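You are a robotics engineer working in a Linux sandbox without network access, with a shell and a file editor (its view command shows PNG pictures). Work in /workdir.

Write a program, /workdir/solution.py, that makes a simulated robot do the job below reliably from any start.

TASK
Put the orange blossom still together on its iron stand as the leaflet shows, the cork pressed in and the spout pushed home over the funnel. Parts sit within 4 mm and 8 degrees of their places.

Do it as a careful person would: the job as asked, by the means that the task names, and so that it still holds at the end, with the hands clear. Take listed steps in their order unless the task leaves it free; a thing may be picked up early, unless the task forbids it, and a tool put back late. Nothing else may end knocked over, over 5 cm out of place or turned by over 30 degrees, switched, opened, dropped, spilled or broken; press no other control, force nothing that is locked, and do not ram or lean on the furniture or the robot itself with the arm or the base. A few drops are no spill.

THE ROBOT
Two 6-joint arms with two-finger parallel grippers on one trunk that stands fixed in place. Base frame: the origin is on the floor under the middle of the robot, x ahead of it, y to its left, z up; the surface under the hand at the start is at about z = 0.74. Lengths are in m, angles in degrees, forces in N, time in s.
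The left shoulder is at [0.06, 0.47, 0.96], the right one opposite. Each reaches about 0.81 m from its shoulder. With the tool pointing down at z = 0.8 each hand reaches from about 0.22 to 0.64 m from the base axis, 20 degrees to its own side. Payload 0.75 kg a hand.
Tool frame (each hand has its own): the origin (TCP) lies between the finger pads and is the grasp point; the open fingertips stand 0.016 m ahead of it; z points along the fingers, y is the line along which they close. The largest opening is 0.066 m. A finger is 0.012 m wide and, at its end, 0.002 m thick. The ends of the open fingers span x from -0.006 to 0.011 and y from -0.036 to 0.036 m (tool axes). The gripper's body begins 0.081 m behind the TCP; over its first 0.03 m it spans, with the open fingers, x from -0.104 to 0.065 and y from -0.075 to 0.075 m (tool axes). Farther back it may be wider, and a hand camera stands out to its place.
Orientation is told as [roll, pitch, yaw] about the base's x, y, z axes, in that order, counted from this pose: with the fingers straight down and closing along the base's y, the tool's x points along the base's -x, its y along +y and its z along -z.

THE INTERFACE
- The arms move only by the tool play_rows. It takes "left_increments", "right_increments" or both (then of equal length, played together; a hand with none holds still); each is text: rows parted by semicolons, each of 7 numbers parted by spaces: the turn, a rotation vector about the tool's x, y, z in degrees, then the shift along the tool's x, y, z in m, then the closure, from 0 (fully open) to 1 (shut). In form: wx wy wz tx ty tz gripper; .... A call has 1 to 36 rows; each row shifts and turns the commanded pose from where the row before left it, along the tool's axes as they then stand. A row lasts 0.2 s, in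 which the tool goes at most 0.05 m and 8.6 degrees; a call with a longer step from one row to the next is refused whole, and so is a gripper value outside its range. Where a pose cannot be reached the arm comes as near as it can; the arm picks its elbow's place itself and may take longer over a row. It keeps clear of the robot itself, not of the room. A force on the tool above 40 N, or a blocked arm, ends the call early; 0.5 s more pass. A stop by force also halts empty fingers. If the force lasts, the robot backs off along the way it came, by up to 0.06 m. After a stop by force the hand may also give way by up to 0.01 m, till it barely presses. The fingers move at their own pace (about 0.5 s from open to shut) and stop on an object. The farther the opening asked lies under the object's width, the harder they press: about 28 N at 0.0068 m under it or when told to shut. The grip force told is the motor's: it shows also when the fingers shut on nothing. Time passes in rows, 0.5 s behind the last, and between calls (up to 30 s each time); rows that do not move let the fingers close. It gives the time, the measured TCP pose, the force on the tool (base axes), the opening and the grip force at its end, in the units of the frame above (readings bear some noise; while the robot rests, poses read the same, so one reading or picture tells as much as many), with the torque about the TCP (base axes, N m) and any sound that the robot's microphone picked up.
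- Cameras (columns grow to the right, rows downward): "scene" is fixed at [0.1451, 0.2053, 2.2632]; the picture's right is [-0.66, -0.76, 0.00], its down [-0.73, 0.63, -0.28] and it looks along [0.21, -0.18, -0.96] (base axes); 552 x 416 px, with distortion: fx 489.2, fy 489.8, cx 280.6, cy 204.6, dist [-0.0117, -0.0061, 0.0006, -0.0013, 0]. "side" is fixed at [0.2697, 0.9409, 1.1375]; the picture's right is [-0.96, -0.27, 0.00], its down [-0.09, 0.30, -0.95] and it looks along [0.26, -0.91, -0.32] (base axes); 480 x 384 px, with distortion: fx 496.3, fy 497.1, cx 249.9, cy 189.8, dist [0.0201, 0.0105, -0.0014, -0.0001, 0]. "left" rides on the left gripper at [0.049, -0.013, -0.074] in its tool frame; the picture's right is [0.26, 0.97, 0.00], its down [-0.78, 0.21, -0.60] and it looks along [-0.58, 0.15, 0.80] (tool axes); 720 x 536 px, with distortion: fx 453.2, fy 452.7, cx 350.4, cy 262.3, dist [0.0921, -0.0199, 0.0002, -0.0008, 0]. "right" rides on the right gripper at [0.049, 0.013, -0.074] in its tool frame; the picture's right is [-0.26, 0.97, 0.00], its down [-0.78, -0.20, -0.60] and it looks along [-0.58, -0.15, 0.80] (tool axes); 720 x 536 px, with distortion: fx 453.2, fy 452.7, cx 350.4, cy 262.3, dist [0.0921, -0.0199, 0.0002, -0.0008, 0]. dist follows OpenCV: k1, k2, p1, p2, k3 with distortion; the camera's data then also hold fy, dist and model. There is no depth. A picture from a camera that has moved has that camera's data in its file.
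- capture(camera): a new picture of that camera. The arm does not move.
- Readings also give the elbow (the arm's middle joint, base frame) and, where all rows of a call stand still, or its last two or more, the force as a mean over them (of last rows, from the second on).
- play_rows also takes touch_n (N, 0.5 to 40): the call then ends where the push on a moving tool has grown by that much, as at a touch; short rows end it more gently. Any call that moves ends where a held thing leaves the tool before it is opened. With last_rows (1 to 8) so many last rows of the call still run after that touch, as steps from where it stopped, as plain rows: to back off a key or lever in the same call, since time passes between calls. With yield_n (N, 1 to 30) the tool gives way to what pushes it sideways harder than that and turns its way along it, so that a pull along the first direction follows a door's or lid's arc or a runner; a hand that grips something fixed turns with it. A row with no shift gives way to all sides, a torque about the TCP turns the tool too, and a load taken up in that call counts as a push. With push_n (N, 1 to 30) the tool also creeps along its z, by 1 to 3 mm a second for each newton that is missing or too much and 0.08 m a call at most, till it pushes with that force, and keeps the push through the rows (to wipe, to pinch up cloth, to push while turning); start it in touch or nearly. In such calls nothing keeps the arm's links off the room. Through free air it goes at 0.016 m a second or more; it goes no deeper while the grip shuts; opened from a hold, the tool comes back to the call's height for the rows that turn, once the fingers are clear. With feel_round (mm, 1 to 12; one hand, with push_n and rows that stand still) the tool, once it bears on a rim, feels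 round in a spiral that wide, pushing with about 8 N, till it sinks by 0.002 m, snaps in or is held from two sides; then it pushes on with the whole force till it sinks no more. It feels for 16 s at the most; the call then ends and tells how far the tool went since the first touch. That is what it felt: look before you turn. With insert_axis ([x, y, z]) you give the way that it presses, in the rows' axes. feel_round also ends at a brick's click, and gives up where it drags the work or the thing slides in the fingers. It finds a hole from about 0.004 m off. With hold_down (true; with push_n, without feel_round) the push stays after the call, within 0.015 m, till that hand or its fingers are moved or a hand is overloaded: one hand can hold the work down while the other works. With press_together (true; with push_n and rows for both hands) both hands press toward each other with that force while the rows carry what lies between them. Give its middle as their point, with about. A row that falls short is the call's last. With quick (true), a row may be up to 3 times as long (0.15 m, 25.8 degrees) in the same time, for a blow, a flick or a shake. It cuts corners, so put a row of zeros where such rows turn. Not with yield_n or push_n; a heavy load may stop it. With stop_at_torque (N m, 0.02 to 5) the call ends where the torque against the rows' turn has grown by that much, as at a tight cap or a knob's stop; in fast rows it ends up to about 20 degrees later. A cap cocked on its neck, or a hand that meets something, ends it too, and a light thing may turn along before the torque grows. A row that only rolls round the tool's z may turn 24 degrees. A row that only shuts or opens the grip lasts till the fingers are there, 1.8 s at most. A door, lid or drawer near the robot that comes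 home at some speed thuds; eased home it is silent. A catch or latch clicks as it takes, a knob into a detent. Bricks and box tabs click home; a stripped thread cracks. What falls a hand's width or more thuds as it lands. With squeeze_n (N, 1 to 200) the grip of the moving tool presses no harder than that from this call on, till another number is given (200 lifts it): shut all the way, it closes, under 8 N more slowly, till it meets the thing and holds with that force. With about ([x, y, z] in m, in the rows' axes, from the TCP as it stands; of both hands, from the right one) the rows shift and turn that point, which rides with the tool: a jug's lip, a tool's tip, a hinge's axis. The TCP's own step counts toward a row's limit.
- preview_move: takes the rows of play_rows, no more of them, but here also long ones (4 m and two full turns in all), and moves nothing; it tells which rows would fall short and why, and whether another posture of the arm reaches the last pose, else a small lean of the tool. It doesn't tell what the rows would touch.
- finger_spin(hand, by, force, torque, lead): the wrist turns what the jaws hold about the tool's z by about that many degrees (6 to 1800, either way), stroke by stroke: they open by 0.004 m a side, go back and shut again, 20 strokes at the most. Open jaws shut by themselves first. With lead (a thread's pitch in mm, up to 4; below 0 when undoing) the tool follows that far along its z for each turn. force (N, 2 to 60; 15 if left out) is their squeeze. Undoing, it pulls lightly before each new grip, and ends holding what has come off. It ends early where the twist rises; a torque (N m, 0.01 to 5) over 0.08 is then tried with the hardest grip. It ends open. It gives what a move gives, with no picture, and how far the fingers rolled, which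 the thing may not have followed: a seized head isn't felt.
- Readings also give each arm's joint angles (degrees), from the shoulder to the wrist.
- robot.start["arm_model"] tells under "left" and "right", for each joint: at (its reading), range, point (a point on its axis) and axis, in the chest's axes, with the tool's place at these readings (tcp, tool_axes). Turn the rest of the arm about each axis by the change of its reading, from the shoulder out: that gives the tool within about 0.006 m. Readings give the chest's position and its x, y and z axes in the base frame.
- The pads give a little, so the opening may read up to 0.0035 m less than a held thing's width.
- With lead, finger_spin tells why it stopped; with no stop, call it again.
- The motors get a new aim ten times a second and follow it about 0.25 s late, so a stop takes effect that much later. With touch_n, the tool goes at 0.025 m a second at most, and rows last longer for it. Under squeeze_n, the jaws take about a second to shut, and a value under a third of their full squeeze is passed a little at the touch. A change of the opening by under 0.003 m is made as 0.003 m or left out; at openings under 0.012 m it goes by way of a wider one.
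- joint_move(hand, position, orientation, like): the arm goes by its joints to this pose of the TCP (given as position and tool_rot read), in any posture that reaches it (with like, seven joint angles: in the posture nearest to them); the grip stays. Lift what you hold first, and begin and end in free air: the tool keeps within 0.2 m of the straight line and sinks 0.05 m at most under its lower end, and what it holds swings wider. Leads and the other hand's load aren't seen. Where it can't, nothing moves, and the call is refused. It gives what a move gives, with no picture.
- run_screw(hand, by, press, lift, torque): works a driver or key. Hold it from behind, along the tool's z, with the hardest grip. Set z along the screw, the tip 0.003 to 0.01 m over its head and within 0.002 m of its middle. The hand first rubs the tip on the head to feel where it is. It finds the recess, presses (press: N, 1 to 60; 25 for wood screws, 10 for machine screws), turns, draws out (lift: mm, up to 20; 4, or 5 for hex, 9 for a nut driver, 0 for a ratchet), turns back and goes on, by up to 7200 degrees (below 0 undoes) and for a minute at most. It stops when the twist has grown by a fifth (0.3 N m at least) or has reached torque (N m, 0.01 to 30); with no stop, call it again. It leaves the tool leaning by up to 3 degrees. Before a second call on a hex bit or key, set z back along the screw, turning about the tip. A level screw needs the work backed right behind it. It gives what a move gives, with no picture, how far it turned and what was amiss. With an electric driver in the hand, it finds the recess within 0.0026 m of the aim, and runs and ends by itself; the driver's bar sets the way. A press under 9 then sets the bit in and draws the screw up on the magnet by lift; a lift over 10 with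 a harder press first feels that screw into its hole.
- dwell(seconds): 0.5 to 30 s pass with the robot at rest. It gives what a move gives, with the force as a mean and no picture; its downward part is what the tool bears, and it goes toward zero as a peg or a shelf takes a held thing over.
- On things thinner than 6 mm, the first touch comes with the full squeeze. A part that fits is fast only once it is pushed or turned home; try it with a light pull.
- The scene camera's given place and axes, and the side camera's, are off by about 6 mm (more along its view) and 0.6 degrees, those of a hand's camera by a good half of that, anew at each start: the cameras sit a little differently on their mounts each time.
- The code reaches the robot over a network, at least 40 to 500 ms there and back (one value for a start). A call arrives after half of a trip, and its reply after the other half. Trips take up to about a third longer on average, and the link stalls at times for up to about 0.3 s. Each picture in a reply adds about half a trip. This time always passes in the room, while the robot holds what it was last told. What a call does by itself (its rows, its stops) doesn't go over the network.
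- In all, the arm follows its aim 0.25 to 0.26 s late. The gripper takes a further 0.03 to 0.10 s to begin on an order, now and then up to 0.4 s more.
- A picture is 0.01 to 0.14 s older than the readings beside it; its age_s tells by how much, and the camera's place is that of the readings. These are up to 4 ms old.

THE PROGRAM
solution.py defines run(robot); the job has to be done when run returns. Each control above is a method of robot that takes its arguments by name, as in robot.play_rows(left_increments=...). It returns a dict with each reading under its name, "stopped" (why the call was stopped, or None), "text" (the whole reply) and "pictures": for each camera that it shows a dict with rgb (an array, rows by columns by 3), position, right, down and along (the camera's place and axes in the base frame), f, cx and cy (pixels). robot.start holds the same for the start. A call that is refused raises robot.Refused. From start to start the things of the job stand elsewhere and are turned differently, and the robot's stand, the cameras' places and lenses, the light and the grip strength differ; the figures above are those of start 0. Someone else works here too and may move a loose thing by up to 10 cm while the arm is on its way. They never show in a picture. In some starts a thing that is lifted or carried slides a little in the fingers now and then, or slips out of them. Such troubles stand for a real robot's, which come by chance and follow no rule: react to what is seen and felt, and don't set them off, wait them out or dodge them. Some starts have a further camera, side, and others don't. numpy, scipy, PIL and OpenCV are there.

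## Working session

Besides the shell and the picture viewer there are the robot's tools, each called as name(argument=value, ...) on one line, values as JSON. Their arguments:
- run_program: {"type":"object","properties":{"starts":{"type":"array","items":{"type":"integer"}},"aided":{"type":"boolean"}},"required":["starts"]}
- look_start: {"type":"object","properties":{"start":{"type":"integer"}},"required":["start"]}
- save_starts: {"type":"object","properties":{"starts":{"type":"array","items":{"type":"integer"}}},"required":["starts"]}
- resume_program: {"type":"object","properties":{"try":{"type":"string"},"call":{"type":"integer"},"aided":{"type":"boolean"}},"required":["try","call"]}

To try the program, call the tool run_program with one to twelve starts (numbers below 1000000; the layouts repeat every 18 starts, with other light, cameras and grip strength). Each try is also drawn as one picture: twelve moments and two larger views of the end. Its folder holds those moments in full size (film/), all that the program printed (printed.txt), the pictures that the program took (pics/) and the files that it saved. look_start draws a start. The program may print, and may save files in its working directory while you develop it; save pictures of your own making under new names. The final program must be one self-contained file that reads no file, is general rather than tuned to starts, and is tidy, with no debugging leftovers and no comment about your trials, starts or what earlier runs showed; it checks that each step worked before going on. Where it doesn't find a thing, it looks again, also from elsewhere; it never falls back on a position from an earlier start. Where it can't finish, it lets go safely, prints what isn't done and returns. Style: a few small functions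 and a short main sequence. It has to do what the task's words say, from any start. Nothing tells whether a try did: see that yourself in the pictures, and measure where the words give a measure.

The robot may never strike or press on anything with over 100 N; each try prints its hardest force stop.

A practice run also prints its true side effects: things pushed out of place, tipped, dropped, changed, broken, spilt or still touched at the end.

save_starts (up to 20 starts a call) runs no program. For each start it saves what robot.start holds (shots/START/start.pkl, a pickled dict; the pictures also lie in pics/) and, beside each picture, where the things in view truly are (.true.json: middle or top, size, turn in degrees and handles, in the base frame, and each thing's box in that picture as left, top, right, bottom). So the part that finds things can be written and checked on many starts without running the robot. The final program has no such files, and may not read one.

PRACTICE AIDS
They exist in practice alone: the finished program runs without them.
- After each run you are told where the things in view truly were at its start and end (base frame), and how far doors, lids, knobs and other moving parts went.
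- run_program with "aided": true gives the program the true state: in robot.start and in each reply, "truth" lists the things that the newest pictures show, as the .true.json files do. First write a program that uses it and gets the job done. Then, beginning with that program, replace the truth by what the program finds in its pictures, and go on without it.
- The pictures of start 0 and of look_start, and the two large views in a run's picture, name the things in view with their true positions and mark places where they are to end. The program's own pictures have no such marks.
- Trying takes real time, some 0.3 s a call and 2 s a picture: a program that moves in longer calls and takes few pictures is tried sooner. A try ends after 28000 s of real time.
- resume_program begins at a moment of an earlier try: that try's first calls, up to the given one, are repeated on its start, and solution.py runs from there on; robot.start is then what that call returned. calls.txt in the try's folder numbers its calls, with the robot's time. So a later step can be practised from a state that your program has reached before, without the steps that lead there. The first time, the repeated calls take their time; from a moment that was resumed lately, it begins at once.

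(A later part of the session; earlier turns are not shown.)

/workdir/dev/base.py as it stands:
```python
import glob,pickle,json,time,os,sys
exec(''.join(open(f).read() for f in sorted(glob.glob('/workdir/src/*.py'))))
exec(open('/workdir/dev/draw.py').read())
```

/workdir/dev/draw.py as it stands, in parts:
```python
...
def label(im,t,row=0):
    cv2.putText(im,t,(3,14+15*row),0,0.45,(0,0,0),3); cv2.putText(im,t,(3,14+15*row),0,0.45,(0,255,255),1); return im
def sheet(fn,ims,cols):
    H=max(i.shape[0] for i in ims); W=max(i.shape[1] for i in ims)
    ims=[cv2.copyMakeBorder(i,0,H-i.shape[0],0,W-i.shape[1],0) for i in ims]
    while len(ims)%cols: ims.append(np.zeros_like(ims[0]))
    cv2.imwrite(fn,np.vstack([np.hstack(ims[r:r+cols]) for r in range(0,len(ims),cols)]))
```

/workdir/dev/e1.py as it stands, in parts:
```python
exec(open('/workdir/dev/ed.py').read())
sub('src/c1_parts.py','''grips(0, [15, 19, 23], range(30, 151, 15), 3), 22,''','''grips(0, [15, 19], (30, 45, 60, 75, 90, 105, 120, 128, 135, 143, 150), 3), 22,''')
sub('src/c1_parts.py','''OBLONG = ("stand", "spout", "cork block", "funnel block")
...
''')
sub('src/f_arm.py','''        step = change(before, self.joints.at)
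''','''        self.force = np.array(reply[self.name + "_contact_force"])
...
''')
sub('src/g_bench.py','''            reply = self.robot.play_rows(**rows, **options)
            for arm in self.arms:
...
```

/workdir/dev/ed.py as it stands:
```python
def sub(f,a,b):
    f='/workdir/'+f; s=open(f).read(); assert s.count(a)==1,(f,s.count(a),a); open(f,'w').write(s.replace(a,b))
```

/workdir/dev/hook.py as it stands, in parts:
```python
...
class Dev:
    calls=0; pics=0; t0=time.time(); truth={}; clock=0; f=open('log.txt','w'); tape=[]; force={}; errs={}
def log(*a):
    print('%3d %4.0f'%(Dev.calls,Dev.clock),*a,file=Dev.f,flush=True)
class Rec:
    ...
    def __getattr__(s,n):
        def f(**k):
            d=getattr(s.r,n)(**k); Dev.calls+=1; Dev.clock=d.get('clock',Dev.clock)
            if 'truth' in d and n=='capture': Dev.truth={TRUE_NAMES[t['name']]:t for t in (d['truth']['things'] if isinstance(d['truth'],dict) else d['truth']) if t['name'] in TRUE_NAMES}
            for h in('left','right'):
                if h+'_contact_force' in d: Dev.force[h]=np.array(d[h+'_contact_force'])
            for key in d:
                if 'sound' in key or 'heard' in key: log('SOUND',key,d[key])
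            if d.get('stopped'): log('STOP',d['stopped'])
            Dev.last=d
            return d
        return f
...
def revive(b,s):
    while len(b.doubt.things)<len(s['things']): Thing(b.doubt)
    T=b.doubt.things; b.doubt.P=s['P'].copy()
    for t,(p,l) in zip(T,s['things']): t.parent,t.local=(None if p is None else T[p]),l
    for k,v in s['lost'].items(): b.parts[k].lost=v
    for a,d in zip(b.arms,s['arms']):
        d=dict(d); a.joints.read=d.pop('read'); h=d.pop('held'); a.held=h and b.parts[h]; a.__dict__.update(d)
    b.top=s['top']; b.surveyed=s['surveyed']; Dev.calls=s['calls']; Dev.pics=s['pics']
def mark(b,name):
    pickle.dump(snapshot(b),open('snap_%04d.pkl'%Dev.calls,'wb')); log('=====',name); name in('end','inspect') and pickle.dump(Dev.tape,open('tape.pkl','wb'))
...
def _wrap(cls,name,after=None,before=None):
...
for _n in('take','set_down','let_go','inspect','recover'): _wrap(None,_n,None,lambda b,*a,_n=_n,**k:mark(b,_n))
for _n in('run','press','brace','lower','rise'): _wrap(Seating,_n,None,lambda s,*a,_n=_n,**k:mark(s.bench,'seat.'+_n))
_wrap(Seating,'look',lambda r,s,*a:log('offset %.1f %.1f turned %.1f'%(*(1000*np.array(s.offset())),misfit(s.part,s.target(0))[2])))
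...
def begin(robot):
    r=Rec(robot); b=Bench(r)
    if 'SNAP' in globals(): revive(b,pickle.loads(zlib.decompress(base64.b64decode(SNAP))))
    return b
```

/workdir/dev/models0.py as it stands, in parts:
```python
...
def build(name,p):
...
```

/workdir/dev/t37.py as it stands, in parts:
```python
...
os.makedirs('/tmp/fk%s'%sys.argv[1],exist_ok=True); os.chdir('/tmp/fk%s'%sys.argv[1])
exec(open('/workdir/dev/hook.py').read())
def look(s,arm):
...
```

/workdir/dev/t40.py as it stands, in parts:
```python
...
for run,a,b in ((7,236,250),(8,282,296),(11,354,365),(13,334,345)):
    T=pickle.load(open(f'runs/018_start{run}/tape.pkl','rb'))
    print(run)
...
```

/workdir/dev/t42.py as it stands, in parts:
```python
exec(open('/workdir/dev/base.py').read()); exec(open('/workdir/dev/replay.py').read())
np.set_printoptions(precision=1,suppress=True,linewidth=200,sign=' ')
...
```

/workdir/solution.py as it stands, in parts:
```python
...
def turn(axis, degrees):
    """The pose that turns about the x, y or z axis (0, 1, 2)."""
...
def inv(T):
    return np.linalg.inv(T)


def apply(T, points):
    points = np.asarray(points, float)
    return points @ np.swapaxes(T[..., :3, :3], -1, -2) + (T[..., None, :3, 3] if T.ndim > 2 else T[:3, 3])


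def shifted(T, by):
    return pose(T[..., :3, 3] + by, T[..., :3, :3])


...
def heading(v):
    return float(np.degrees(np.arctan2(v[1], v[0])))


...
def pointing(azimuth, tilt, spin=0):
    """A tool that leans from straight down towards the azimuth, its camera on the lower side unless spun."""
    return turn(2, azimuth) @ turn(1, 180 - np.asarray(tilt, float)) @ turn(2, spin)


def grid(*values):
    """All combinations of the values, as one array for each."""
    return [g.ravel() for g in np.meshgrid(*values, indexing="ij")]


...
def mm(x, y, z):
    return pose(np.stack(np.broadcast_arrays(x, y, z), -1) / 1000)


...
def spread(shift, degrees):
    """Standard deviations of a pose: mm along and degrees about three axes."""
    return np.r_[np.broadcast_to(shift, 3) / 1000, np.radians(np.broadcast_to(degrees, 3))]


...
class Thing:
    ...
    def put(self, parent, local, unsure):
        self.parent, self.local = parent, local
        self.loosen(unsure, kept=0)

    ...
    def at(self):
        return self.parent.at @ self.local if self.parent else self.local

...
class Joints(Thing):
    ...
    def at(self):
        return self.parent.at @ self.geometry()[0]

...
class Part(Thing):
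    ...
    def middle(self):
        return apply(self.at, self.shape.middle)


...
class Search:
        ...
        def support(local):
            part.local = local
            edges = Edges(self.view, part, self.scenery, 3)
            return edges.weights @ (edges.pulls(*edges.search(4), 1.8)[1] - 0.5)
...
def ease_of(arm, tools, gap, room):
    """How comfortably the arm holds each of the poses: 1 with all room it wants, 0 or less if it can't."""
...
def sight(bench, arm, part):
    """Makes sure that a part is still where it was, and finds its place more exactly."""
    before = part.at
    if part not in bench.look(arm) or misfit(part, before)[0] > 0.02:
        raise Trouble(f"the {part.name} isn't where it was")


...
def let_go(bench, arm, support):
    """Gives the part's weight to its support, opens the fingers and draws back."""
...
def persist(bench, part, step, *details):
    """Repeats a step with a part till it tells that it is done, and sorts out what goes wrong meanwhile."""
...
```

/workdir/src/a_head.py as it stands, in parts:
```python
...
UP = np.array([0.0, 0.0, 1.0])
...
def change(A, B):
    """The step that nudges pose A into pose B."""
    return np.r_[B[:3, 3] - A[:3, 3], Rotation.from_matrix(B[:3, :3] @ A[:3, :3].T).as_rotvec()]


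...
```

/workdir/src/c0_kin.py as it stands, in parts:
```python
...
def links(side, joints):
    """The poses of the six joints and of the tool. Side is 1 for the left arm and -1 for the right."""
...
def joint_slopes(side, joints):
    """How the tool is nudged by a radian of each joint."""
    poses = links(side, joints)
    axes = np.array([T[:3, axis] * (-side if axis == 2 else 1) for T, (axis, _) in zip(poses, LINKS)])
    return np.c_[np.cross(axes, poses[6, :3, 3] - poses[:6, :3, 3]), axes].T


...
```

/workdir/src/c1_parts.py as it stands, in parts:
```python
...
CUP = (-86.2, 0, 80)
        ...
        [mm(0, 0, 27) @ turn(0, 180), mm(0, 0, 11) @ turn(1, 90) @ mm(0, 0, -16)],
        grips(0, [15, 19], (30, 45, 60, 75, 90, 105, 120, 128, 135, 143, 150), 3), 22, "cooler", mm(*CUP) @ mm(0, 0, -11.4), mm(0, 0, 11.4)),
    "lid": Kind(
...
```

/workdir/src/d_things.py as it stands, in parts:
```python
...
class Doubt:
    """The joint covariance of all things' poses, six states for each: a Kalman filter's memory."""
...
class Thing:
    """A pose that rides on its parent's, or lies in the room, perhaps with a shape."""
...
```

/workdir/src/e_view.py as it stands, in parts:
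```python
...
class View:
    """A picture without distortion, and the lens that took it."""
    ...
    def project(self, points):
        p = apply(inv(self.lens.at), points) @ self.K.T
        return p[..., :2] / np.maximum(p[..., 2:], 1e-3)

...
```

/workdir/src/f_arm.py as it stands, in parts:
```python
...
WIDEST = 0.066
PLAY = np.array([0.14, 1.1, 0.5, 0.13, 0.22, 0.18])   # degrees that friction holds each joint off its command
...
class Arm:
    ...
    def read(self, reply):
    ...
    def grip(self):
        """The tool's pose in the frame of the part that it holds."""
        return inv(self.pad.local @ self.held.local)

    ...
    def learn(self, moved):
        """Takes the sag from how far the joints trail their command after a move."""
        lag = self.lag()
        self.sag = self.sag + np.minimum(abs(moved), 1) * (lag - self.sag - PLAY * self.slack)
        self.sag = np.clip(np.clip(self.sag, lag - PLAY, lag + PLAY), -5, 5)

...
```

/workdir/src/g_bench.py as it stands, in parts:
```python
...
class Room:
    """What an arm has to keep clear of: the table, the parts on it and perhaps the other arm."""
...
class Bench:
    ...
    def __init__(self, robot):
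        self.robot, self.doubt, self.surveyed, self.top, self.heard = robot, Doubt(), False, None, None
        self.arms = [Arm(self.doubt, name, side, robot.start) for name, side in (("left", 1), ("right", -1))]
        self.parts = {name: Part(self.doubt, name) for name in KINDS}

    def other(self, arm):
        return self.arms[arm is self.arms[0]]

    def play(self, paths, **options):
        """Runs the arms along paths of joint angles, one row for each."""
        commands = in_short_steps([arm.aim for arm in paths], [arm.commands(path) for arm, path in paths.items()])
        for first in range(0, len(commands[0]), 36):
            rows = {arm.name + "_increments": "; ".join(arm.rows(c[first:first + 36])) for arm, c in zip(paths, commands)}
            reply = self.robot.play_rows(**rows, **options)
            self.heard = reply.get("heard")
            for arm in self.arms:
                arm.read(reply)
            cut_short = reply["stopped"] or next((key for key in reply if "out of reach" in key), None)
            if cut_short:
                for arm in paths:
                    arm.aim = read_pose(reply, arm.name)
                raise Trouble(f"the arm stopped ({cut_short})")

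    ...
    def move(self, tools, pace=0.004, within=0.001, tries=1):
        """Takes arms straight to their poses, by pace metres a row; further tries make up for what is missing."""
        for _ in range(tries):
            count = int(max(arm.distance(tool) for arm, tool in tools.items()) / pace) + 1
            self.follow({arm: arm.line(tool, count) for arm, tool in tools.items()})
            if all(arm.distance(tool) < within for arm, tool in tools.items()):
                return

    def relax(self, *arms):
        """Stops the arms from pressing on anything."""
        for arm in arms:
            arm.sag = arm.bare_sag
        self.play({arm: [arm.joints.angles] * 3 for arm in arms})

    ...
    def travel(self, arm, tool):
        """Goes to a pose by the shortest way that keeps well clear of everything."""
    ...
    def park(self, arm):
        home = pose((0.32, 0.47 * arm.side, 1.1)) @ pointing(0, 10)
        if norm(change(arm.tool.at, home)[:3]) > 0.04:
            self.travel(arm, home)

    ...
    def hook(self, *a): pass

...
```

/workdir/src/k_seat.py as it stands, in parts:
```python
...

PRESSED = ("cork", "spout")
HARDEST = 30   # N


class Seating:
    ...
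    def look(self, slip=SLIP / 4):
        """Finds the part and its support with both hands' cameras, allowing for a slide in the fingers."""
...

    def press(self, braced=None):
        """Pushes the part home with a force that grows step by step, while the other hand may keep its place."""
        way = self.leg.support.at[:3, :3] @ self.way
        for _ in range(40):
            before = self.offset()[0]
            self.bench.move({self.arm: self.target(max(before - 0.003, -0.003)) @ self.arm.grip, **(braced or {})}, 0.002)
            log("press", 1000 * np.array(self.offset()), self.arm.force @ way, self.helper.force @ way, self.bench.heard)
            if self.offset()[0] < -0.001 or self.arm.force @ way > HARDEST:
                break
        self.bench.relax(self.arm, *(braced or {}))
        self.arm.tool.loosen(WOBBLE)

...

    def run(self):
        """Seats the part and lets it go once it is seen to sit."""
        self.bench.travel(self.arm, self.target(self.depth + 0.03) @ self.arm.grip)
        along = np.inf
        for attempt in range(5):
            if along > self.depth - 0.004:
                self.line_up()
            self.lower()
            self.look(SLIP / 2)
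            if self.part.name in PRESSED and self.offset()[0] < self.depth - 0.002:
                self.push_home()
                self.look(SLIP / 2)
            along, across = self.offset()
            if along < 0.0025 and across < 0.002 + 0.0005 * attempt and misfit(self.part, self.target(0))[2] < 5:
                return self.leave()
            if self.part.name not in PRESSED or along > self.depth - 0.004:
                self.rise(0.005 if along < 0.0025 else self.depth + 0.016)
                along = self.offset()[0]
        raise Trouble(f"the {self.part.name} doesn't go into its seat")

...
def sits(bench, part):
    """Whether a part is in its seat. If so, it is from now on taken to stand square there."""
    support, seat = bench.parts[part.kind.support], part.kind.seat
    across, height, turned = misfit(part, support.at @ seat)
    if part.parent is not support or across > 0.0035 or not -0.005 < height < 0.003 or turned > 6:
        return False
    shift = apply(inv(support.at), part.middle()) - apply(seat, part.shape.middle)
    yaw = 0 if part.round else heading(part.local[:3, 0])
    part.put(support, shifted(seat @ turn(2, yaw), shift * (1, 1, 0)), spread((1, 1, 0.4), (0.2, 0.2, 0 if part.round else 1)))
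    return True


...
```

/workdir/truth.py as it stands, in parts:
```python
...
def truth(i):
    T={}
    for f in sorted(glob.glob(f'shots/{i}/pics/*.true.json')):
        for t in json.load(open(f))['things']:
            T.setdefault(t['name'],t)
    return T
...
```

View /workdir/v/m.png

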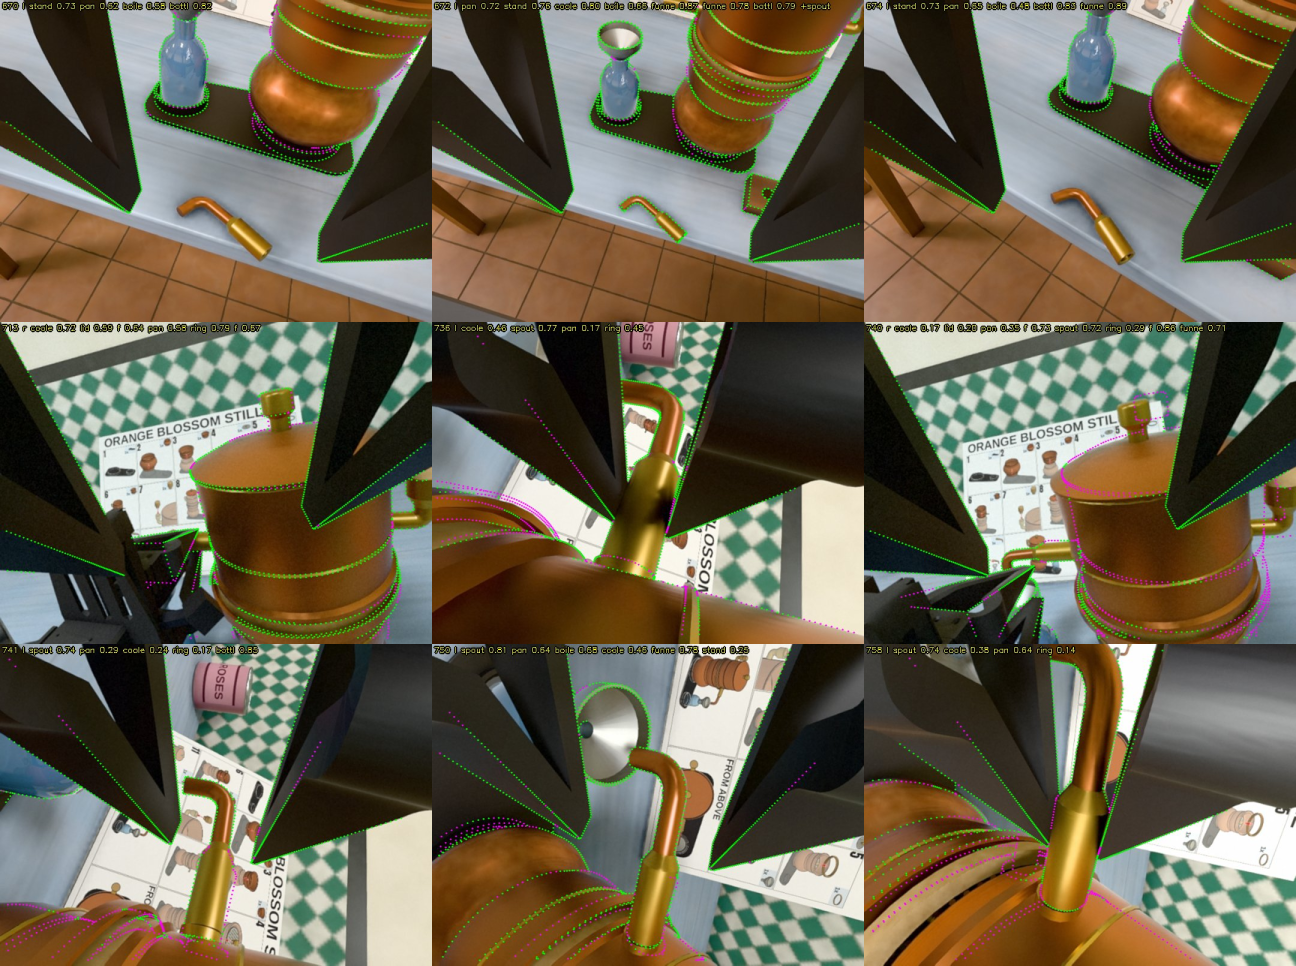

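```bash
cd /workdir && cat > dev/tr.py <<'E'
import sys,pickle,numpy as np
run,a,b=sys.argv[1],int(sys.argv[2]),int(sys.argv[3]); names=sys.argv[4:]
last=None
for t in pickle.load(open(f'/workdir/runs/{run}/tape.pkl','rb')):
    if t[0]=='look' and a<=t[1]<=b:
        s=' | '.join('%s %s y%s t%s'%(k[:4],' '.join('%.1f'%(1000*v) for v in t[11][k]['centre']),t[11][k]['yaw'],t[11][k]['tilt']) for k in names if k in t[11])
        if s!=last: print(t[1],s)
        last=s
E
python3 dev/tr.py 018_start13 655 756 spout cooler pan stand; python3 dev/tr.py 018_start13 390 486 cork cooler pan;python3 dev/tr.py 018_start11 434 463 cork cooler pan; python3 - <<'E'
import pickle
T=pickle.load(open('/workdir/runs/018_start13/tape.pkl','rb'))
print([t for t in T if t[0]=='look' and t[1]==666][0][11]['spout'])
E
```

```text
655 spou 517.0 149.0 918.0 y79.0 t1 | cool 488.0 2.0 947.0 y79.0 t0 | pan 486.0 -2.0 869.0 y9.0 t0 | stan 498.0 57.0 748.0 y79.0 t0
665 spou 509.0 107.0 917.0 y78.0 t1 | cool 487.0 0.0 947.0 y79.0 t0 | pan 486.0 -3.0 869.0 y9.0 t0 | stan 498.0 57.0 748.0 y79.0 t0
669 spou 508.0 106.0 917.0 y78.0 t0 | cool 487.0 -1.0 947.0 y79.0 t0 | pan 485.0 -3.0 869.0 y10.0 t0 | stan 498.0 57.0 748.0 y79.0 t0
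680 spou 511.0 104.0 917.0 y78.0 t0 | cool 488.0 -2.0 947.0 y78.0 t0 | pan 486.0 -4.0 869.0 y8.0 t0 | stan 498.0 57.0 748.0 y79.0 t0
681 spou 511.0 104.0 917.0 y78.0 t0 | cool 488.0 -2.0 947.0 y77.0 t0 | pan 486.0 -4.0 869.0 y8.0 t0 | stan 498.0 57.0 748.0 y79.0 t0
684 spou 509.0 105.0 917.0 y78.0 t1 | cool 487.0 -2.0 947.0 y78.0 t0 | pan 486.0 -4.0 869.0 y8.0 t0 | stan 498.0 57.0 748.0 y79.0 t0
687 spou 508.0 105.0 917.0 y78.0 t1 | cool 486.0 -2.0 947.0 y79.0 t0 | pan 486.0 -4.0 869.0 y9.0 t0 | stan 497.0 57.0 748.0 y79.0 t0
713 spou 508.0 103.0 920.0 y79.0 t1 | cool 486.0 -4.0 948.0 y78.0 t1 | pan 485.0 -5.0 869.0 y9.0 t0 | stan 497.0 57.0 748.0 y79.0 t0
717 spou 507.0 101.0 923.0 y78.0 t1 | cool 485.0 -6.0 950.0 y79.0 t2 | pan 484.0 -6.0 870.0 y9.0 t1 | stan 497.0 57.0 748.0 y79.0 t0
718 spou 507.0 101.0 924.0 y78.0 t1 | cool 484.0 -7.0 950.0 y79.0 t2 | pan 484.0 -7.0 870.0 y9.0 t1 | stan 497.0 57.0 748.0 y79.0 t0
721 spou 507.0 100.0 924.0 y78.0 t1 | cool 485.0 -8.0 950.0 y78.0 t3 | pan 484.0 -7.0 870.0 y10.0 t1 | stan 497.0 57.0 748.0 y79.0 t0
735 spou 506.0 99.0 925.0 y79.0 t2 | cool 484.0 -9.0 950.0 y79.0 t3 | pan 484.0 -8.0 871.0 y10.0 t1 | stan 497.0 57.0 748.0 y79.0 t0
740 spou 506.0 105.0 916.0 y78.0 t4 | cool 485.0 -2.0 947.0 y79.0 t0 | pan 484.0 -5.0 869.0 y10.0 t0 | stan 497.0 57.0 748.0 y79.0 t0
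391 cork 469.0 -89.0 995.0 y23.0 t1 | cool 486.0 0.0 947.0 y79.0 t0 | pan 485.0 -2.0 869.0 y9.0 t0
392 cork 469.0 -89.0 994.0 y23.0 t1 | cool 486.0 0.0 947.0 y79.0 t0 | pan 485.0 -2.0 869.0 y9.0 t0
397 cork 469.0 -90.0 980.0 y22.0 t1 | cool 486.0 -1.0 948.0 y79.0 t0 | pan 485.0 -3.0 870.0 y9.0 t0
409 cork 470.0 -91.0 978.0 y22.0 t2 | cool 488.0 -2.0 948.0 y78.0 t1 | pan 486.0 -4.0 870.0 y9.0 t1
414 cork 470.0 -86.0 979.0 y22.0 t0 | cool 488.0 2.0 947.0 y78.0 t0 | pan 486.0 -2.0 869.0 y9.0 t0
451 cork 469.0 -85.0 1010.0 y19.0 t1 | cool 488.0 2.0 947.0 y79.0 t0 | pan 486.0 -2.0 869.0 y9.0 t0
454 cork 471.0 -87.0 1016.0 y69.0 t2 | cool 488.0 2.0 947.0 y79.0 t0 | pan 486.0 -2.0 869.0 y9.0 t0
455 cork 471.0 -87.0 1015.0 y69.0 t2 | cool 488.0 2.0 947.0 y79.0 t0 | pan 486.0 -2.0 869.0 y9.0 t0
458 cork 471.0 -87.0 1005.0 y69.0 t2 | cool 488.0 2.0 947.0 y79.0 t0 | pan 486.0 -2.0 869.0 y9.0 t0
461 cork 470.0 -87.0 994.0 y69.0 t2 | cool 488.0 2.0 947.0 y79.0 t0 | pan 486.0 -2.0 869.0 y9.0 t0
468 cork 471.0 -87.0 979.0 y69.0 t1 | cool 488.0 2.0 947.0 y79.0 t0 | pan 486.0 -3.0 869.0 y9.0 t0
478 cork 471.0 -87.0 977.0 y69.0 t0 | cool 488.0 1.0 948.0 y79.0 t0 | pan 486.0 -3.0 870.0 y9.0 t0
483 cork 471.0 -87.0 978.0 y70.0 t0 | cool 488.0 2.0 947.0 y79.0 t0 | pan 486.0 -2.0 869.0 y9.0 t0
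434 cork 493.0 -64.0 990.0 y-1.0 t2 | cool 487.0 27.0 947.0 y93.0 t0 | pan 487.0 22.0 869.0 y-8.0 t0
440 cork 494.0 -66.0 979.0 y0.0 t1 | cool 488.0 24.0 948.0 y93.0 t1 | pan 487.0 21.0 870.0 y-8.0 t0
441 cork 494.0 -67.0 979.0 y-1.0 t1 | cool 488.0 24.0 948.0 y94.0 t1 | pan 487.0 21.0 870.0 y-8.0 t1
456 cork 493.0 -66.0 979.0 y1.0 t2 | cool 487.0 24.0 948.0 y94.0 t1 | pan 486.0 21.0 870.0 y-8.0 t1
461 cork 492.0 -64.0 979.0 y3.0 t0 | cool 487.0 26.0 947.0 y94.0 t0 | pan 487.0 22.0 869.0 y-8.0 t0
{'name': 'spout pipe', 'centre': [0.509, 0.107, 0.917], 'size': [0.086, 0.017, 0.037], 'yaw': 78.0, 'tilt': 1, 'foot_top_z': [0.898, 0.935]}
```

```bash
cd /workdir && python3 - <<'E'
import cv2,numpy as np,pickle
exec(open('dev/base.py').read())
ims=[]
for run,c in (('018_start11',440),('018_start11',456),('018_start11',461),('018_start13',409),('018_start13',468),('018_start13',483)):
    t=[t for t in pickle.load(open(f'runs/{run}/tape.pkl','rb')) if t[0]=='look' and t[1]==c][0]
    v=View(dict(t[7],rgb=cv2.imread(f'runs/{run}/r{c:04d}.png')[:,:,::-1]),Thing(Doubt(),local=t[3]))
    p=v.project(t[4]['cork'][:3,3]+0.01*UP); im=np.clip(255*(v.rgb/255)**.65,0,255).astype(np.uint8)[:,:,::-1]
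    u=v.project(t[4]['cork'][:3,3]+0.02*UP)-p
    M=cv2.getRotationMatrix2D(tuple(map(float,p)),np.degrees(np.arctan2(u[0],-u[1])),2.4); M[:,2]+=np.array([200,170])-p
    ims.append(label(cv2.warpAffine(im,M,(400,340),flags=cv2.INTER_CUBIC),f'{run} {c}'))
sheet('v/m.png',ims,3)
E
```

```text
(no output)
```

View /workdir/v/m.png

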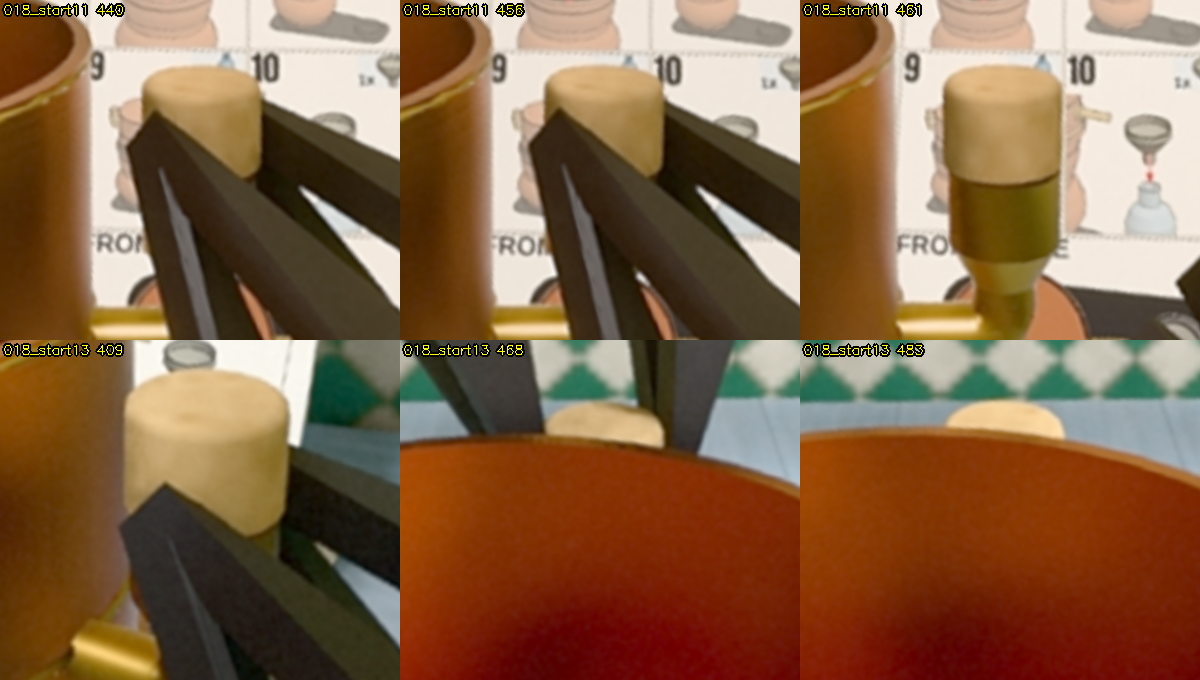

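```bash
cd /workdir && cat > dev/t43.py <<'E'
exec(open('/workdir/dev/base.py').read())
np.set_printoptions(precision=1,suppress=True,linewidth=200,sign=' ')
for run,a,b,arms in ((13,692,709,('left','right')),(13,469,477,('right',)),(11,448,454,('right',))):
  T=pickle.load(open(f'runs/018_start{run}/tape.pkl','rb'))
  for arm in arms:
    side=1 if arm=='left' else -1; print(run,arm)
    for t in T:
        if t[0]=='play' and a<=t[1]<=b and t[2]==arm and (t[1]%2==0 or t[1]>b-3):
            J=joint_slopes(side,t[4]); d=change(links(side,t[4])[6],links(side,t[3])[6])
            print(t[1],'lag',t[3]-t[4],'off',1000*d[:3],'F',t[7],'-JtF',-J[:3].T@t[7])
    print('  q',[t for t in T if t[0]=='play' and t[1]<=b and t[2]==arm][-1][4])
E
python3 dev/t43.py
```

```text
13 left
694 lag [ 1.1  0.4 -0.1 -0.1 -0.  -0.2] off [-7.7 -8.8 -3. ] F [-3.1  8.2  3.9] -JtF [ 2.3  1.9 -0.7 -0.8 -1.4  0. ]
696 lag [ 1.5 -1.6  0.7 -1.1 -0.4  0.1] off [-12.5 -13.3  12.3] F [ 8.1  1.4 -0.8] -JtF [ 3.7 -0.3  0.5 -0.6 -0.1 -0. ]
698 lag [ 2.   0.5 -0.4 -1.3 -0.2 -0.3] off [-14.  -19.5  -0.8] F [-3.3 16.4  4.4] -JtF [ 5.8  2.  -2.1 -2.1 -2.2 -0. ]
700 lag [ 2.6 -1.1 -0.2 -1.3 -0.6 -0.2] off [-18.4 -24.4  12. ] F [ 4.6 11.9 -1.7] -JtF [ 6.9 -1.2 -2.2 -2.2 -0.9  0. ]
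702 lag [ 3.2 -2.   0.4 -1.7 -0.7  0.1] off [-24.8 -28.6  17.2] F [ 8.7 10.4 -3.1] -JtF [ 7.9 -1.9 -1.9 -2.2 -0.6 -0. ]
704 lag [ 3.7  0.1 -0.5 -2.  -0.6  0.2] off [-27.  -34.9   3.3] F [ 2.6 19.8 -0.1] -JtF [ 9.6 -0.5 -3.5 -3.2 -1.8  0. ]
706 lag [ 4.2 -0.4  0.4 -2.2 -0.9 -0.7] off [-32.8 -36.6   2.1] F [ 12.4  12.2   2.4] -JtF [10.1  1.3  0.1 -2.2 -1.7 -0. ]
707 lag [ 4.5 -1.3 -0.2 -2.  -1.1 -0.7] off [-33.4 -40.6  13. ] F [  8.4  19.1   0. ] -JtF [11.5 -0.4 -2.6 -3.3 -1.9  0. ]
708 lag [ 4.4 -1.8 -0.4 -2.4 -0.8  0.1] off [-33.2 -41.2  21.4] F [ 7.  17.5 -3.8] -JtF [10.3 -2.5 -3.7 -3.3 -1.1 -0. ]
709 lag [ 0.4 -1.5 -0.3 -0.2 -0.   0.1] off [-1.9 -5.  16.2] F [ 1.1  0.4 -4.6] -JtF [ 0.6 -2.6 -1.5 -0.5  0.8 -0. ]
  q [  55.9   37.9  103.5 -130.4   63.2 -118.7]
13 right
692 lag [ 0.3  0.9 -0.4  0.  -0.1 -0.2] off [-1.   2.5 -7.1] F [-4.5 -2.4  1.4] -JtF [-0.9  0.6 -0.8  0.5 -0.7  0. ]
694 lag [ 0.7  1.  -0.6  0.1  0.  -0.5] off [-3.4  5.6 -6.6] F [-5.2 -7.8  3. ] -JtF [ 1.   1.3 -1.   0.3 -1.   0. ]
696 lag [ 1.  -0.3 -0.  -0.1  0.2 -0.5] off [-7.4  7.   3.5] F [-0.9 -7.2 -0.2] -JtF [ 2.5 -0.3 -1.   0.   0.  -0. ]
698 lag [ 1.2 -1.3  0.3 -0.3 -0.  -0. ] off [-9.9  8.3 10.3] F [ 5.2 -5.8 -3.8] -JtF [ 4.4 -2.  -0.8 -0.5  1.3  0. ]
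700 lag [ 1.3  0.2 -0.9  0.6  0.4  0. ] off [-5.3 10.2  4.7] F [ -6.9 -15.6  -1.3] -JtF [ 3.4 -1.2 -3.5  0.9 -0.4 -0. ]
702 lag [ 1.1  0.5 -0.6  1.2 -0.1 -0.4] off [-2.5  8.4  0.8] F [-12.6 -18.5   3.2] -JtF [ 2.2  1.  -3.6  1.3 -1.7 -0. ]
704 lag [ 0.8 -1.4  0.2  0.9 -0.3 -0. ] off [-3.1  5.4 13.3] F [  0.4 -10.6  -3.1] -JtF [ 4.4 -1.8 -2.   0.1  0.7  0. ]
706 lag [ 0.8 -1.4 -0.8  0.9 -0.1  0.2] off [  0.   7.  19.] F [ -7.8 -15.6  -4.5] -JtF [ 3.  -2.9 -4.7  1.4  0.1  0. ]
707 lag [ 0.8 -0.9 -0.8  1.3  0.3  0.3] off [-0.2  7.2 16. ] F [ -9.3 -16.2  -4.6] -JtF [ 2.7 -3.  -5.1  1.6 -0.1  0. ]
708 lag [ 0.9 -0.1 -0.6  1.3  0.4  0.3] off [-1.6  7.2  8.1] F [ -8.2 -13.5  -3. ] -JtF [ 2.1 -2.1 -4.1  1.3 -0.3  0. ]
709 lag [ 0.3 -0.2 -0.4  0.2  0.2 -0.3] off [-0.4  2.9  4.7] F [-5.1 -6.  -1.8] -JtF [ 0.3 -1.2 -2.2  0.9 -0.2 -0. ]
  q [  28.7   38.7  101.1  118.4   68.5 -149.3]
13 right
470 lag [ 0.   1.1  0.3 -0.1 -0.4  0.2] off [  0.6   0.5 -11.8] F [-10.5  -6.7   1.9] -JtF [-1.3  1.3 -1.5 -0.2 -2.5  0. ]
472 lag [ 0.5  1.4  1.3 -1.2 -0.6 -0.1] off [ -2.8  -0.3 -22.3] F [ 0.  -0.7 12.9] -JtF [ 0.3  7.1  4.  -1.1  0.1 -0. ]
474 lag [ 0.3  2.2  0.2 -0.8 -0.  -0.2] off [ -1.    0.2 -23.6] F [-3.8 -3.5 11.9] -JtF [-0.   6.7  2.9 -0.9 -0.8  0. ]
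475 lag [ 0.2  2.4  0.8 -0.7 -0.   0.2] off [ -1.5  -1.8 -28.2] F [-6.4 -5.  13.9] -JtF [-0.4  7.9  3.  -1.2 -1.4  0. ]
476 lag [ 0.3  2.5  1.3 -0.9 -0.1  0.3] off [ -2.9  -2.6 -32. ] F [  2.8   1.   17.9] -JtF [ 0.7  9.8  6.1 -1.5  0.8  0. ]
477 lag [ 0.3  0.7  0.6 -0.3 -0.2  0.2] off [ -2.2   0.6 -10.6] F [-4.7 -1.5  2.2] -JtF [-1.2  1.3 -0.1 -0.4 -0.9  0. ]
  q [ 33.4  40.3  48.3  27.4  87.5 -79.1]
11 right
448 lag [-0.4  1.9  1.  -1.6 -0.9 -1.2] off [ -2.1   0.2 -28.3] F [ 0.2 -0.4 18.2] -JtF [ 0.3 10.6  5.7 -0.7 -2.8 -0. ]
450 lag [-0.4  2.4  1.3 -1.5 -0.9 -1.1] off [ -2.9  -0.5 -34.7] F [-2.9 -2.3 21.2] -JtF [-0.1 12.4  6.1 -0.6 -3.7  0. ]
452 lag [-0.2  2.6  1.9 -1.7 -1.9 -0.8] off [ -4.5   1.  -43.5] F [  2.9   0.6  23.1] -JtF [ 0.9 13.5  7.5 -1.2 -3.2 -0. ]
453 lag [-0.3  2.8  1.8 -2.1 -2.1 -1.2] off [ -4.9   2.2 -45.9] F [-1.  -2.9 27.6] -JtF [ 0.9 16.1  8.2 -1.2 -4.6  0. ]
454 lag [-0.2  3.1  1.6 -2.4 -2.3 -1.5] off [ -5.2   3.2 -47.8] F [-3.3 -4.3 30. ] -JtF [ 0.6 17.6  8.6 -1.1 -5.3  0. ]
  q [  35.2   52.1   94.4  161.2   96.3   17. ]
```

```bash
cd /workdir && cat src/l_stand.py | sed -n 120,178p; cat dev/ed.py; head -3 runs/018_start13/calls.txt
```

```text
            if not len(total) or pulls == 5 or min(cost for cost, _ in found) < pulls + 1.2:
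                return min(found, key=lambda way: way[0])[1]
            ways = some(ways, np.argsort(ways.cost + 0.6 * np.sqrt(self.misplacement(ways)) + 0.7 * ways.swept @ self.bother))
            ways = self.extend(some(ways, distinct(ways.place.real // 0.015, ways.place.imag // 0.015, ways.yaw // 0.15)[:300]))

    def keep_off(self, way):
        """Points where no part should be put."""
        outline = thinned(self.stand.shape.skin, 0.015) * 1.1
        tracks = stand_poses(np.append(way.places, way.place), np.append(way.yaws, way.yaw))
        hands = self.hands(stand_poses(way.places, way.yaws) @ self.grips[way.grips, None])
        seats = apply(tracks[-1], [(x / 1000, 0, 0) for x in SEATS])
        return [apply(tracks, outline * (1, 1, 0)).reshape(-1, 3), under(*hands), under(seats, np.array([0.13, 0.055]))]

    def blocking(self, way):
        """The parts to put aside, the tallest first."""
        return sorted(itertools.compress(self.others, self.in_the_way(way)), key=lambda part: -part.skin()[:, 2].max())

    def stuck(self, way):
        """The names of those among them for which there is no room."""
        before, names = self.bench.doubt.save(), []
        for part in self.blocking(way):
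            leg = Planner(self.bench, part).aside(self.keep_off(way))
            if leg.ease < DOABLE:
                names.append(part.name)
            else:
                part.local = leg.local
        self.bench.doubt.restore(before)
        return names


def plan_shift(bench):
    """The way of the stand, the parts to put aside first, and where they must not go."""
    fixed = [*BLOCKS]
    while True:
        shifting = Shifting(bench, fixed)
        way = shifting.plan()
        stuck = shifting.stuck(way)
        if not stuck:
            return way, shifting.blocking(way), shifting.keep_off(way)
        fixed += stuck


def pull(bench, arm, grip, track):
    """Slides the stand along a track, held by the rim of a seat."""
    take(bench, arm, bench.parts["stand"], grip)
    for at in (*track[1:], track[-1]):
        bench.move({arm: at @ grip}, 0.006)
    let_go(bench, arm, None)


def shift_stand(bench, stand):
    """Clears the stand's way and gives it one pull; tells whether it is in place."""
    inspect(bench, stand)
    way, blocking, keep_off = plan_shift(bench)
    for part in blocking:
        persist(bench, part, put_aside, keep_off)
    if len(way.arms):
        pull(bench, bench.arms[way.arms[0]], stand.kind.grips[way.grips[0]], stand_poses(way.places[0], way.yaws[0]))
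    return not len(way.arms)
def sub(f,a,b):
    f='/workdir/'+f; s=open(f).read(); assert s.count(a)==1,(f,s.count(a),a); open(f,'w').write(s.replace(a,b))
1 0.1 s capture
2 0.6 s capture
3 5.4 s play_rows
```

```bash
cd /workdir && cat > src/k0_press.py <<'E'


# ---------------------------------------------------------------- pushing parts home

HARDEST = 35   # N, as the motors tell it
TIP = mm(4, 0, 16)


def press(bench, way, pusher, prop=None):
    """Pushes harder and harder till something snaps home. A second arm may push back, so that the work keeps its place."""
    starts = {arm: arm.tool.at for arm in (pusher, prop) if arm}
    bench.snapped = False
    for _ in range(45):
        gone = {arm: (arm.tool.at - start)[:3, 3] @ way for arm, start in starts.items()}
        if bench.snapped or gone[pusher] > 0.012 or -pusher.force @ way > HARDEST:
            break
        drift = np.mean(list(gone.values())) if prop else 0
        bench.move({arm: shifted(start, way * (gone[arm] - drift + (0.003 if arm is pusher else -0.003)))
                    for arm, start in starts.items()}, 0.002)
    bench.relax(*starts)
    return bench.snapped


def press_cork(bench, cork):
    """Presses the cork home from above, with the fingertips; tells whether it snapped in."""
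    if not sits(bench, cork):
        persist(bench, cork, fit)
    tools = mm(0, 0, 27) @ pointing(*grid(range(0, 360, 15), (0, 10, 20, 30), (0, 180))) @ inv(TIP)
    room = Room(bench, [cork])
    eases = {arm: np.minimum(*(ease_of(arm, cork.at @ mm(0, 0, z) @ tools, 0.03, room) for z in (0, 40))) - 0.5 * tools[:, 2, 2]
             for arm in bench.arms}
    arm = max(eases, key=lambda arm: eases[arm].max())
    tool = tools[eases[arm].argmax()]
    bench.park(bench.other(arm))
    arm.opening = 0.03
    bench.travel(arm, cork.at @ mm(0, 0, 40) @ tool)
    sight(bench, arm, cork)
    bench.move({arm: cork.at @ mm(0, 0, 14) @ tool}, 0.008, 0.003, tries=2)
    sight(bench, arm, cork)
    bench.grip(arm, 0.004)
    bench.move({arm: cork.at @ mm(0, 0, 5) @ tool}, within=0.002, tries=3)
    arm.bare_sag = arm.sag
    snapped = press(bench, -UP, arm)
    bench.move({arm: shifted(arm.tool.at, 0.04 * UP)}, 0.008)
    settle(cork)
    return snapped


def brace(bench, arm, cooler):
    """Sets the open fingers against the cooler's wall, opposite the stub."""
    tilt, spin = grid(range(45, 91, 5), (0, 180))
    props = mm(-57, 0, 34) @ pointing(0, tilt, spin) @ mm(0, 0, -16)
    room = Room(bench, [cooler, bench.parts["cork"]], bench.other(arm))
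    ease = np.minimum(*(ease_of(arm, cooler.at @ mm(back, 0, 0) @ props, WIDEST, room) for back in (0, -55)))
    prop = props[np.argmax(ease + tilt / 300)]
    arm.opening = WIDEST
    bench.travel(arm, cooler.at @ mm(-55, 0, 0) @ prop)
    for back in (-25, -8):
        bench.look(arm)
        bench.move({arm: cooler.at @ mm(back, 0, 0) @ prop}, 0.008, 0.003, tries=2)
    bench.look(arm)
    bench.move({arm: cooler.at @ mm(-3, 0, 0) @ prop}, 0.002, tries=2)
    arm.bare_sag = arm.sag
    bench.move({arm: cooler.at @ prop}, 0.002)


def push_spout(bench, arm):
    """Pushes the held spout home against the other hand; tells whether it snapped on."""
    cooler, helper = bench.parts["cooler"], bench.other(arm)
    brace(bench, helper, cooler)
    way = -cooler.at[:3, 0]
    snapped = press(bench, way, arm, helper)
    bench.move({helper: shifted(helper.tool.at, 0.055 * way)}, 0.008)
    return snapped
E
python3 - <<'E'
exec(open('/workdir/dev/ed.py').read())
s=open('/workdir/src/k_seat.py').read()
a=s.index('    def press(self, braced=None):'); b=s.index('    def run(self):')
s=s[:a]+s[b:]
open('/workdir/src/k_seat.py','w').write(s)
sub('src/k_seat.py','''PRESSED = ("cork", "spout")
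HARDEST = 30   # N

''','')
sub('src/k_seat.py','''    shift = apply(inv(support.at), part.middle()) - apply(seat, part.shape.middle)
    yaw = 0 if part.round else heading(part.local[:3, 0])
    part.put(support, shifted(seat @ turn(2, yaw), shift * (1, 1, 0)), spread((1, 1, 0.4), (0.2, 0.2, 0 if part.round else 1)))
    return True
''','''    settle(part)
    return True


def settle(part):
    """Takes a part in its seat and those under it to stand square, but perhaps nudged a little."""
    if part.parent:
        settle(part.parent)
        seat = part.kind.seat
        shift = np.clip(apply(part.local, part.shape.middle) - apply(seat, part.shape.middle), -0.0025, 0.0025) * (1, 1, 0)
        yaw = 0 if part.round else heading(part.local[:3, 0])
        part.put(part.parent, shifted(seat @ turn(2, yaw), shift), spread((1.2, 1.2, 0.3), (0.15, 0.15, 0 if part.round else 1.5)))
''')
sub('src/g_bench.py','''self.top, self.heard = robot, Doubt(), False, None, None''','''self.top, self.snapped = robot, Doubt(), False, None, False''')
sub('src/g_bench.py','''            self.heard = reply.get("heard")
''','''            self.snapped |= "snap" in str(reply.get("heard"))
''')
sub('src/f_arm.py','lag + PLAY), -5, 5)','lag + PLAY), -9, 9)')
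sub('src/c1_parts.py','mm(*CUP) @ mm(0, 0, -11.4), mm(0, 0, 11.4))','mm(*CUP) @ mm(0, 0, -10.2), mm(0, 0, 10.2))')
sub('dev/hook.py',"for _n in('run','press','brace','lower','rise'):","for _n in('press','brace','press_cork'): _wrap(None,_n,None,lambda b,*a,_n=_n,**k:mark(b,_n))\nfor _n in('run','lower','rise'):")
sub('dev/hook.py',"            Dev.last=d\n","            Dev.last=d; Dev.tape.append(('reply',Dev.calls,n,k,{a:v for a,v in d.items() if a not in('pictures','text','truth')}))\n            if Dev.calls>Dev.limit: raise SystemError('call limit')\n")
sub('dev/hook.py',"calls=0; pics=0;","limit=1300; calls=0; pics=0;")
sub('dev/hook.py',"    if 'SNAP' in globals(): revive(b,pickle.loads(zlib.decompress(base64.b64decode(SNAP))))","    if 'SNAP' in globals(): revive(b,pickle.loads(zlib.decompress(base64.b64decode(SNAP[min(SNAP,key=lambda t:abs(t-robot.start['clock']))]))))")
open('/workdir/build.py','w').write('''import sys,glob,base64,zlib,os
src=''.join(open(f).read() for f in sorted(glob.glob('/workdir/src/*.py'))); snaps={}
for extra in sys.argv[1:]:
    if extra.endswith('.pkl'):
        call=int(extra[-8:-4]); t=[float(l.split()[1]) for l in open(os.path.dirname(extra)+'/calls.txt') if l.split()[0]==str(call)][0]
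        snaps[t]=base64.b64encode(zlib.compress(open(extra,'rb').read())).decode()
    else: src+='\\n\\n'+open('/workdir/dev/'+extra+'.py').read()
if snaps: src+='\\nSNAP=%r\\n'%snaps
open('/workdir/solution.py','w').write(src)
''')
E
cat > dev/x7.py <<'E'
def tell(b,arm):
    b.robot.capture(camera=arm.name)
    log('TRUE',' | '.join('%s %s y%s t%s'%(k[:4],np.array(Dev.truth[k]['centre'])*1000,Dev.truth[k]['yaw'],Dev.truth[k]['tilt']) for k in (Dev.part.name,'cooler','pan','boiler','stand') if k in Dev.truth))
def run(robot):
    b=begin(robot); L,R=b.arms
    try:
        if L.held:
            Dev.part=L.held; settle(b.parts['cooler'])
            ok=push_spout(b,L); log('snapped',ok); tell(b,R)
            let_go(b,L,b.parts['cooler']); settle(b.parts['cooler']); b.look(L); b.look(R); sits(b,Dev.part); tell(b,L)
        else:
            Dev.part=c=b.parts['cork']; settle(c); ok=press_cork(b,c); log('snapped',ok); tell(b,R)
        print(ok)
    except Exception: log(traceback.format_exc()); print(traceback.format_exc()[-300:])
    mark(b,'end')
E
ls runs/018_start13/snap_0{666,415}.pkl; python3 build.py draw hook x7 runs/018_start13/snap_0666.pkl runs/018_start13/snap_0415.pkl; python3 -m py_compile solution.py
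```

```text
runs/018_start13/snap_0415.pkl
runs/018_start13/snap_0666.pkl
```

resume_program(try="018_start13", call=666, aided=true)

```text
start 13: the program ran to its end; ended at 1369 s after 25 calls; force stops 0; side effects: still cooler is still touched; still spout is still touched; picture: runs/019_start13/film.png
truly, at the start (base frame, m): iron stand middle [0.563, 0.093, 0.748], turned 76.0 degrees; copper boiler middle [0.434, 0.581, 0.79], turned -154.0 degrees; blossom pan middle [0.664, 0.519, 0.776], turned -138.0 degrees; sieve disc middle [0.382, 0.354, 0.755], turned -55.0 degrees; cork ring middle [0.591, 0.322, 0.745], turned -1.0 degrees; copper cooler middle [0.629, -0.338, 0.792], turned 118.0 degrees; copper lid middle [0.382, -0.372, 0.765], turned -135.0 degrees; blossom water bottle middle [0.397, -0.18, 0.792], turned -127.0 degrees; tin funnel middle [0.412, -0.043, 0.763], turned 87.0 degrees; spout pipe middle [0.344, 0.095, 0.748], turned -112.0 degrees; cork stopper middle [0.525, -0.081, 0.753], turned 137.0 degrees; stopper block middle [0.335, -0.1, 0.749], turned -90.0 degrees; funnel block middle [0.345, -0.015, 0.751], turned -90.0 degrees
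truly, at the end (base frame, m): iron stand middle [0.498, 0.057, 0.748], turned 79.0 degrees; copper boiler middle [0.486, -0.003, 0.795], turned 93.0 degrees; blossom pan middle [0.487, -0.003, 0.869], turned 10.0 degrees; sieve disc middle [0.487, -0.003, 0.864], turned -170.0 degrees; cork ring middle [0.488, -0.002, 0.907], turned 3.0 degrees; copper cooler middle [0.489, 0.003, 0.947], turned 79.0 degrees; copper lid middle [0.489, -0.001, 1.018], turned -158.0 degrees; blossom water bottle middle [0.515, 0.145, 0.797], turned -126.0 degrees; tin funnel middle [0.515, 0.146, 0.854], turned 99.0 degrees; spout pipe middle [0.51, 0.109, 0.917], turned 79.0 degrees; cork stopper middle [0.472, -0.086, 0.978], turned 69.0 degrees; funnel block middle [0.345, -0.015, 0.751], turned -90.0 degrees; stopper block middle [0.335, -0.1, 0.749], turned -90.0 degrees; leaflet middle [0.8, 0.146, 0.873], turned -95.0 degrees

    ~~~~~~~~~^^^^^^^
  File "solution.py", line 1997, in g
    r=f(*a,**k)
  File "solution.py", line 939, in play
    raise Trouble(f"the arm stopped ({cut_short})")
<run_path>.Trouble: the arm stopped (stopped in row 3 (left hand): the arm was blocked; the commanded pose is now the measured one)
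```

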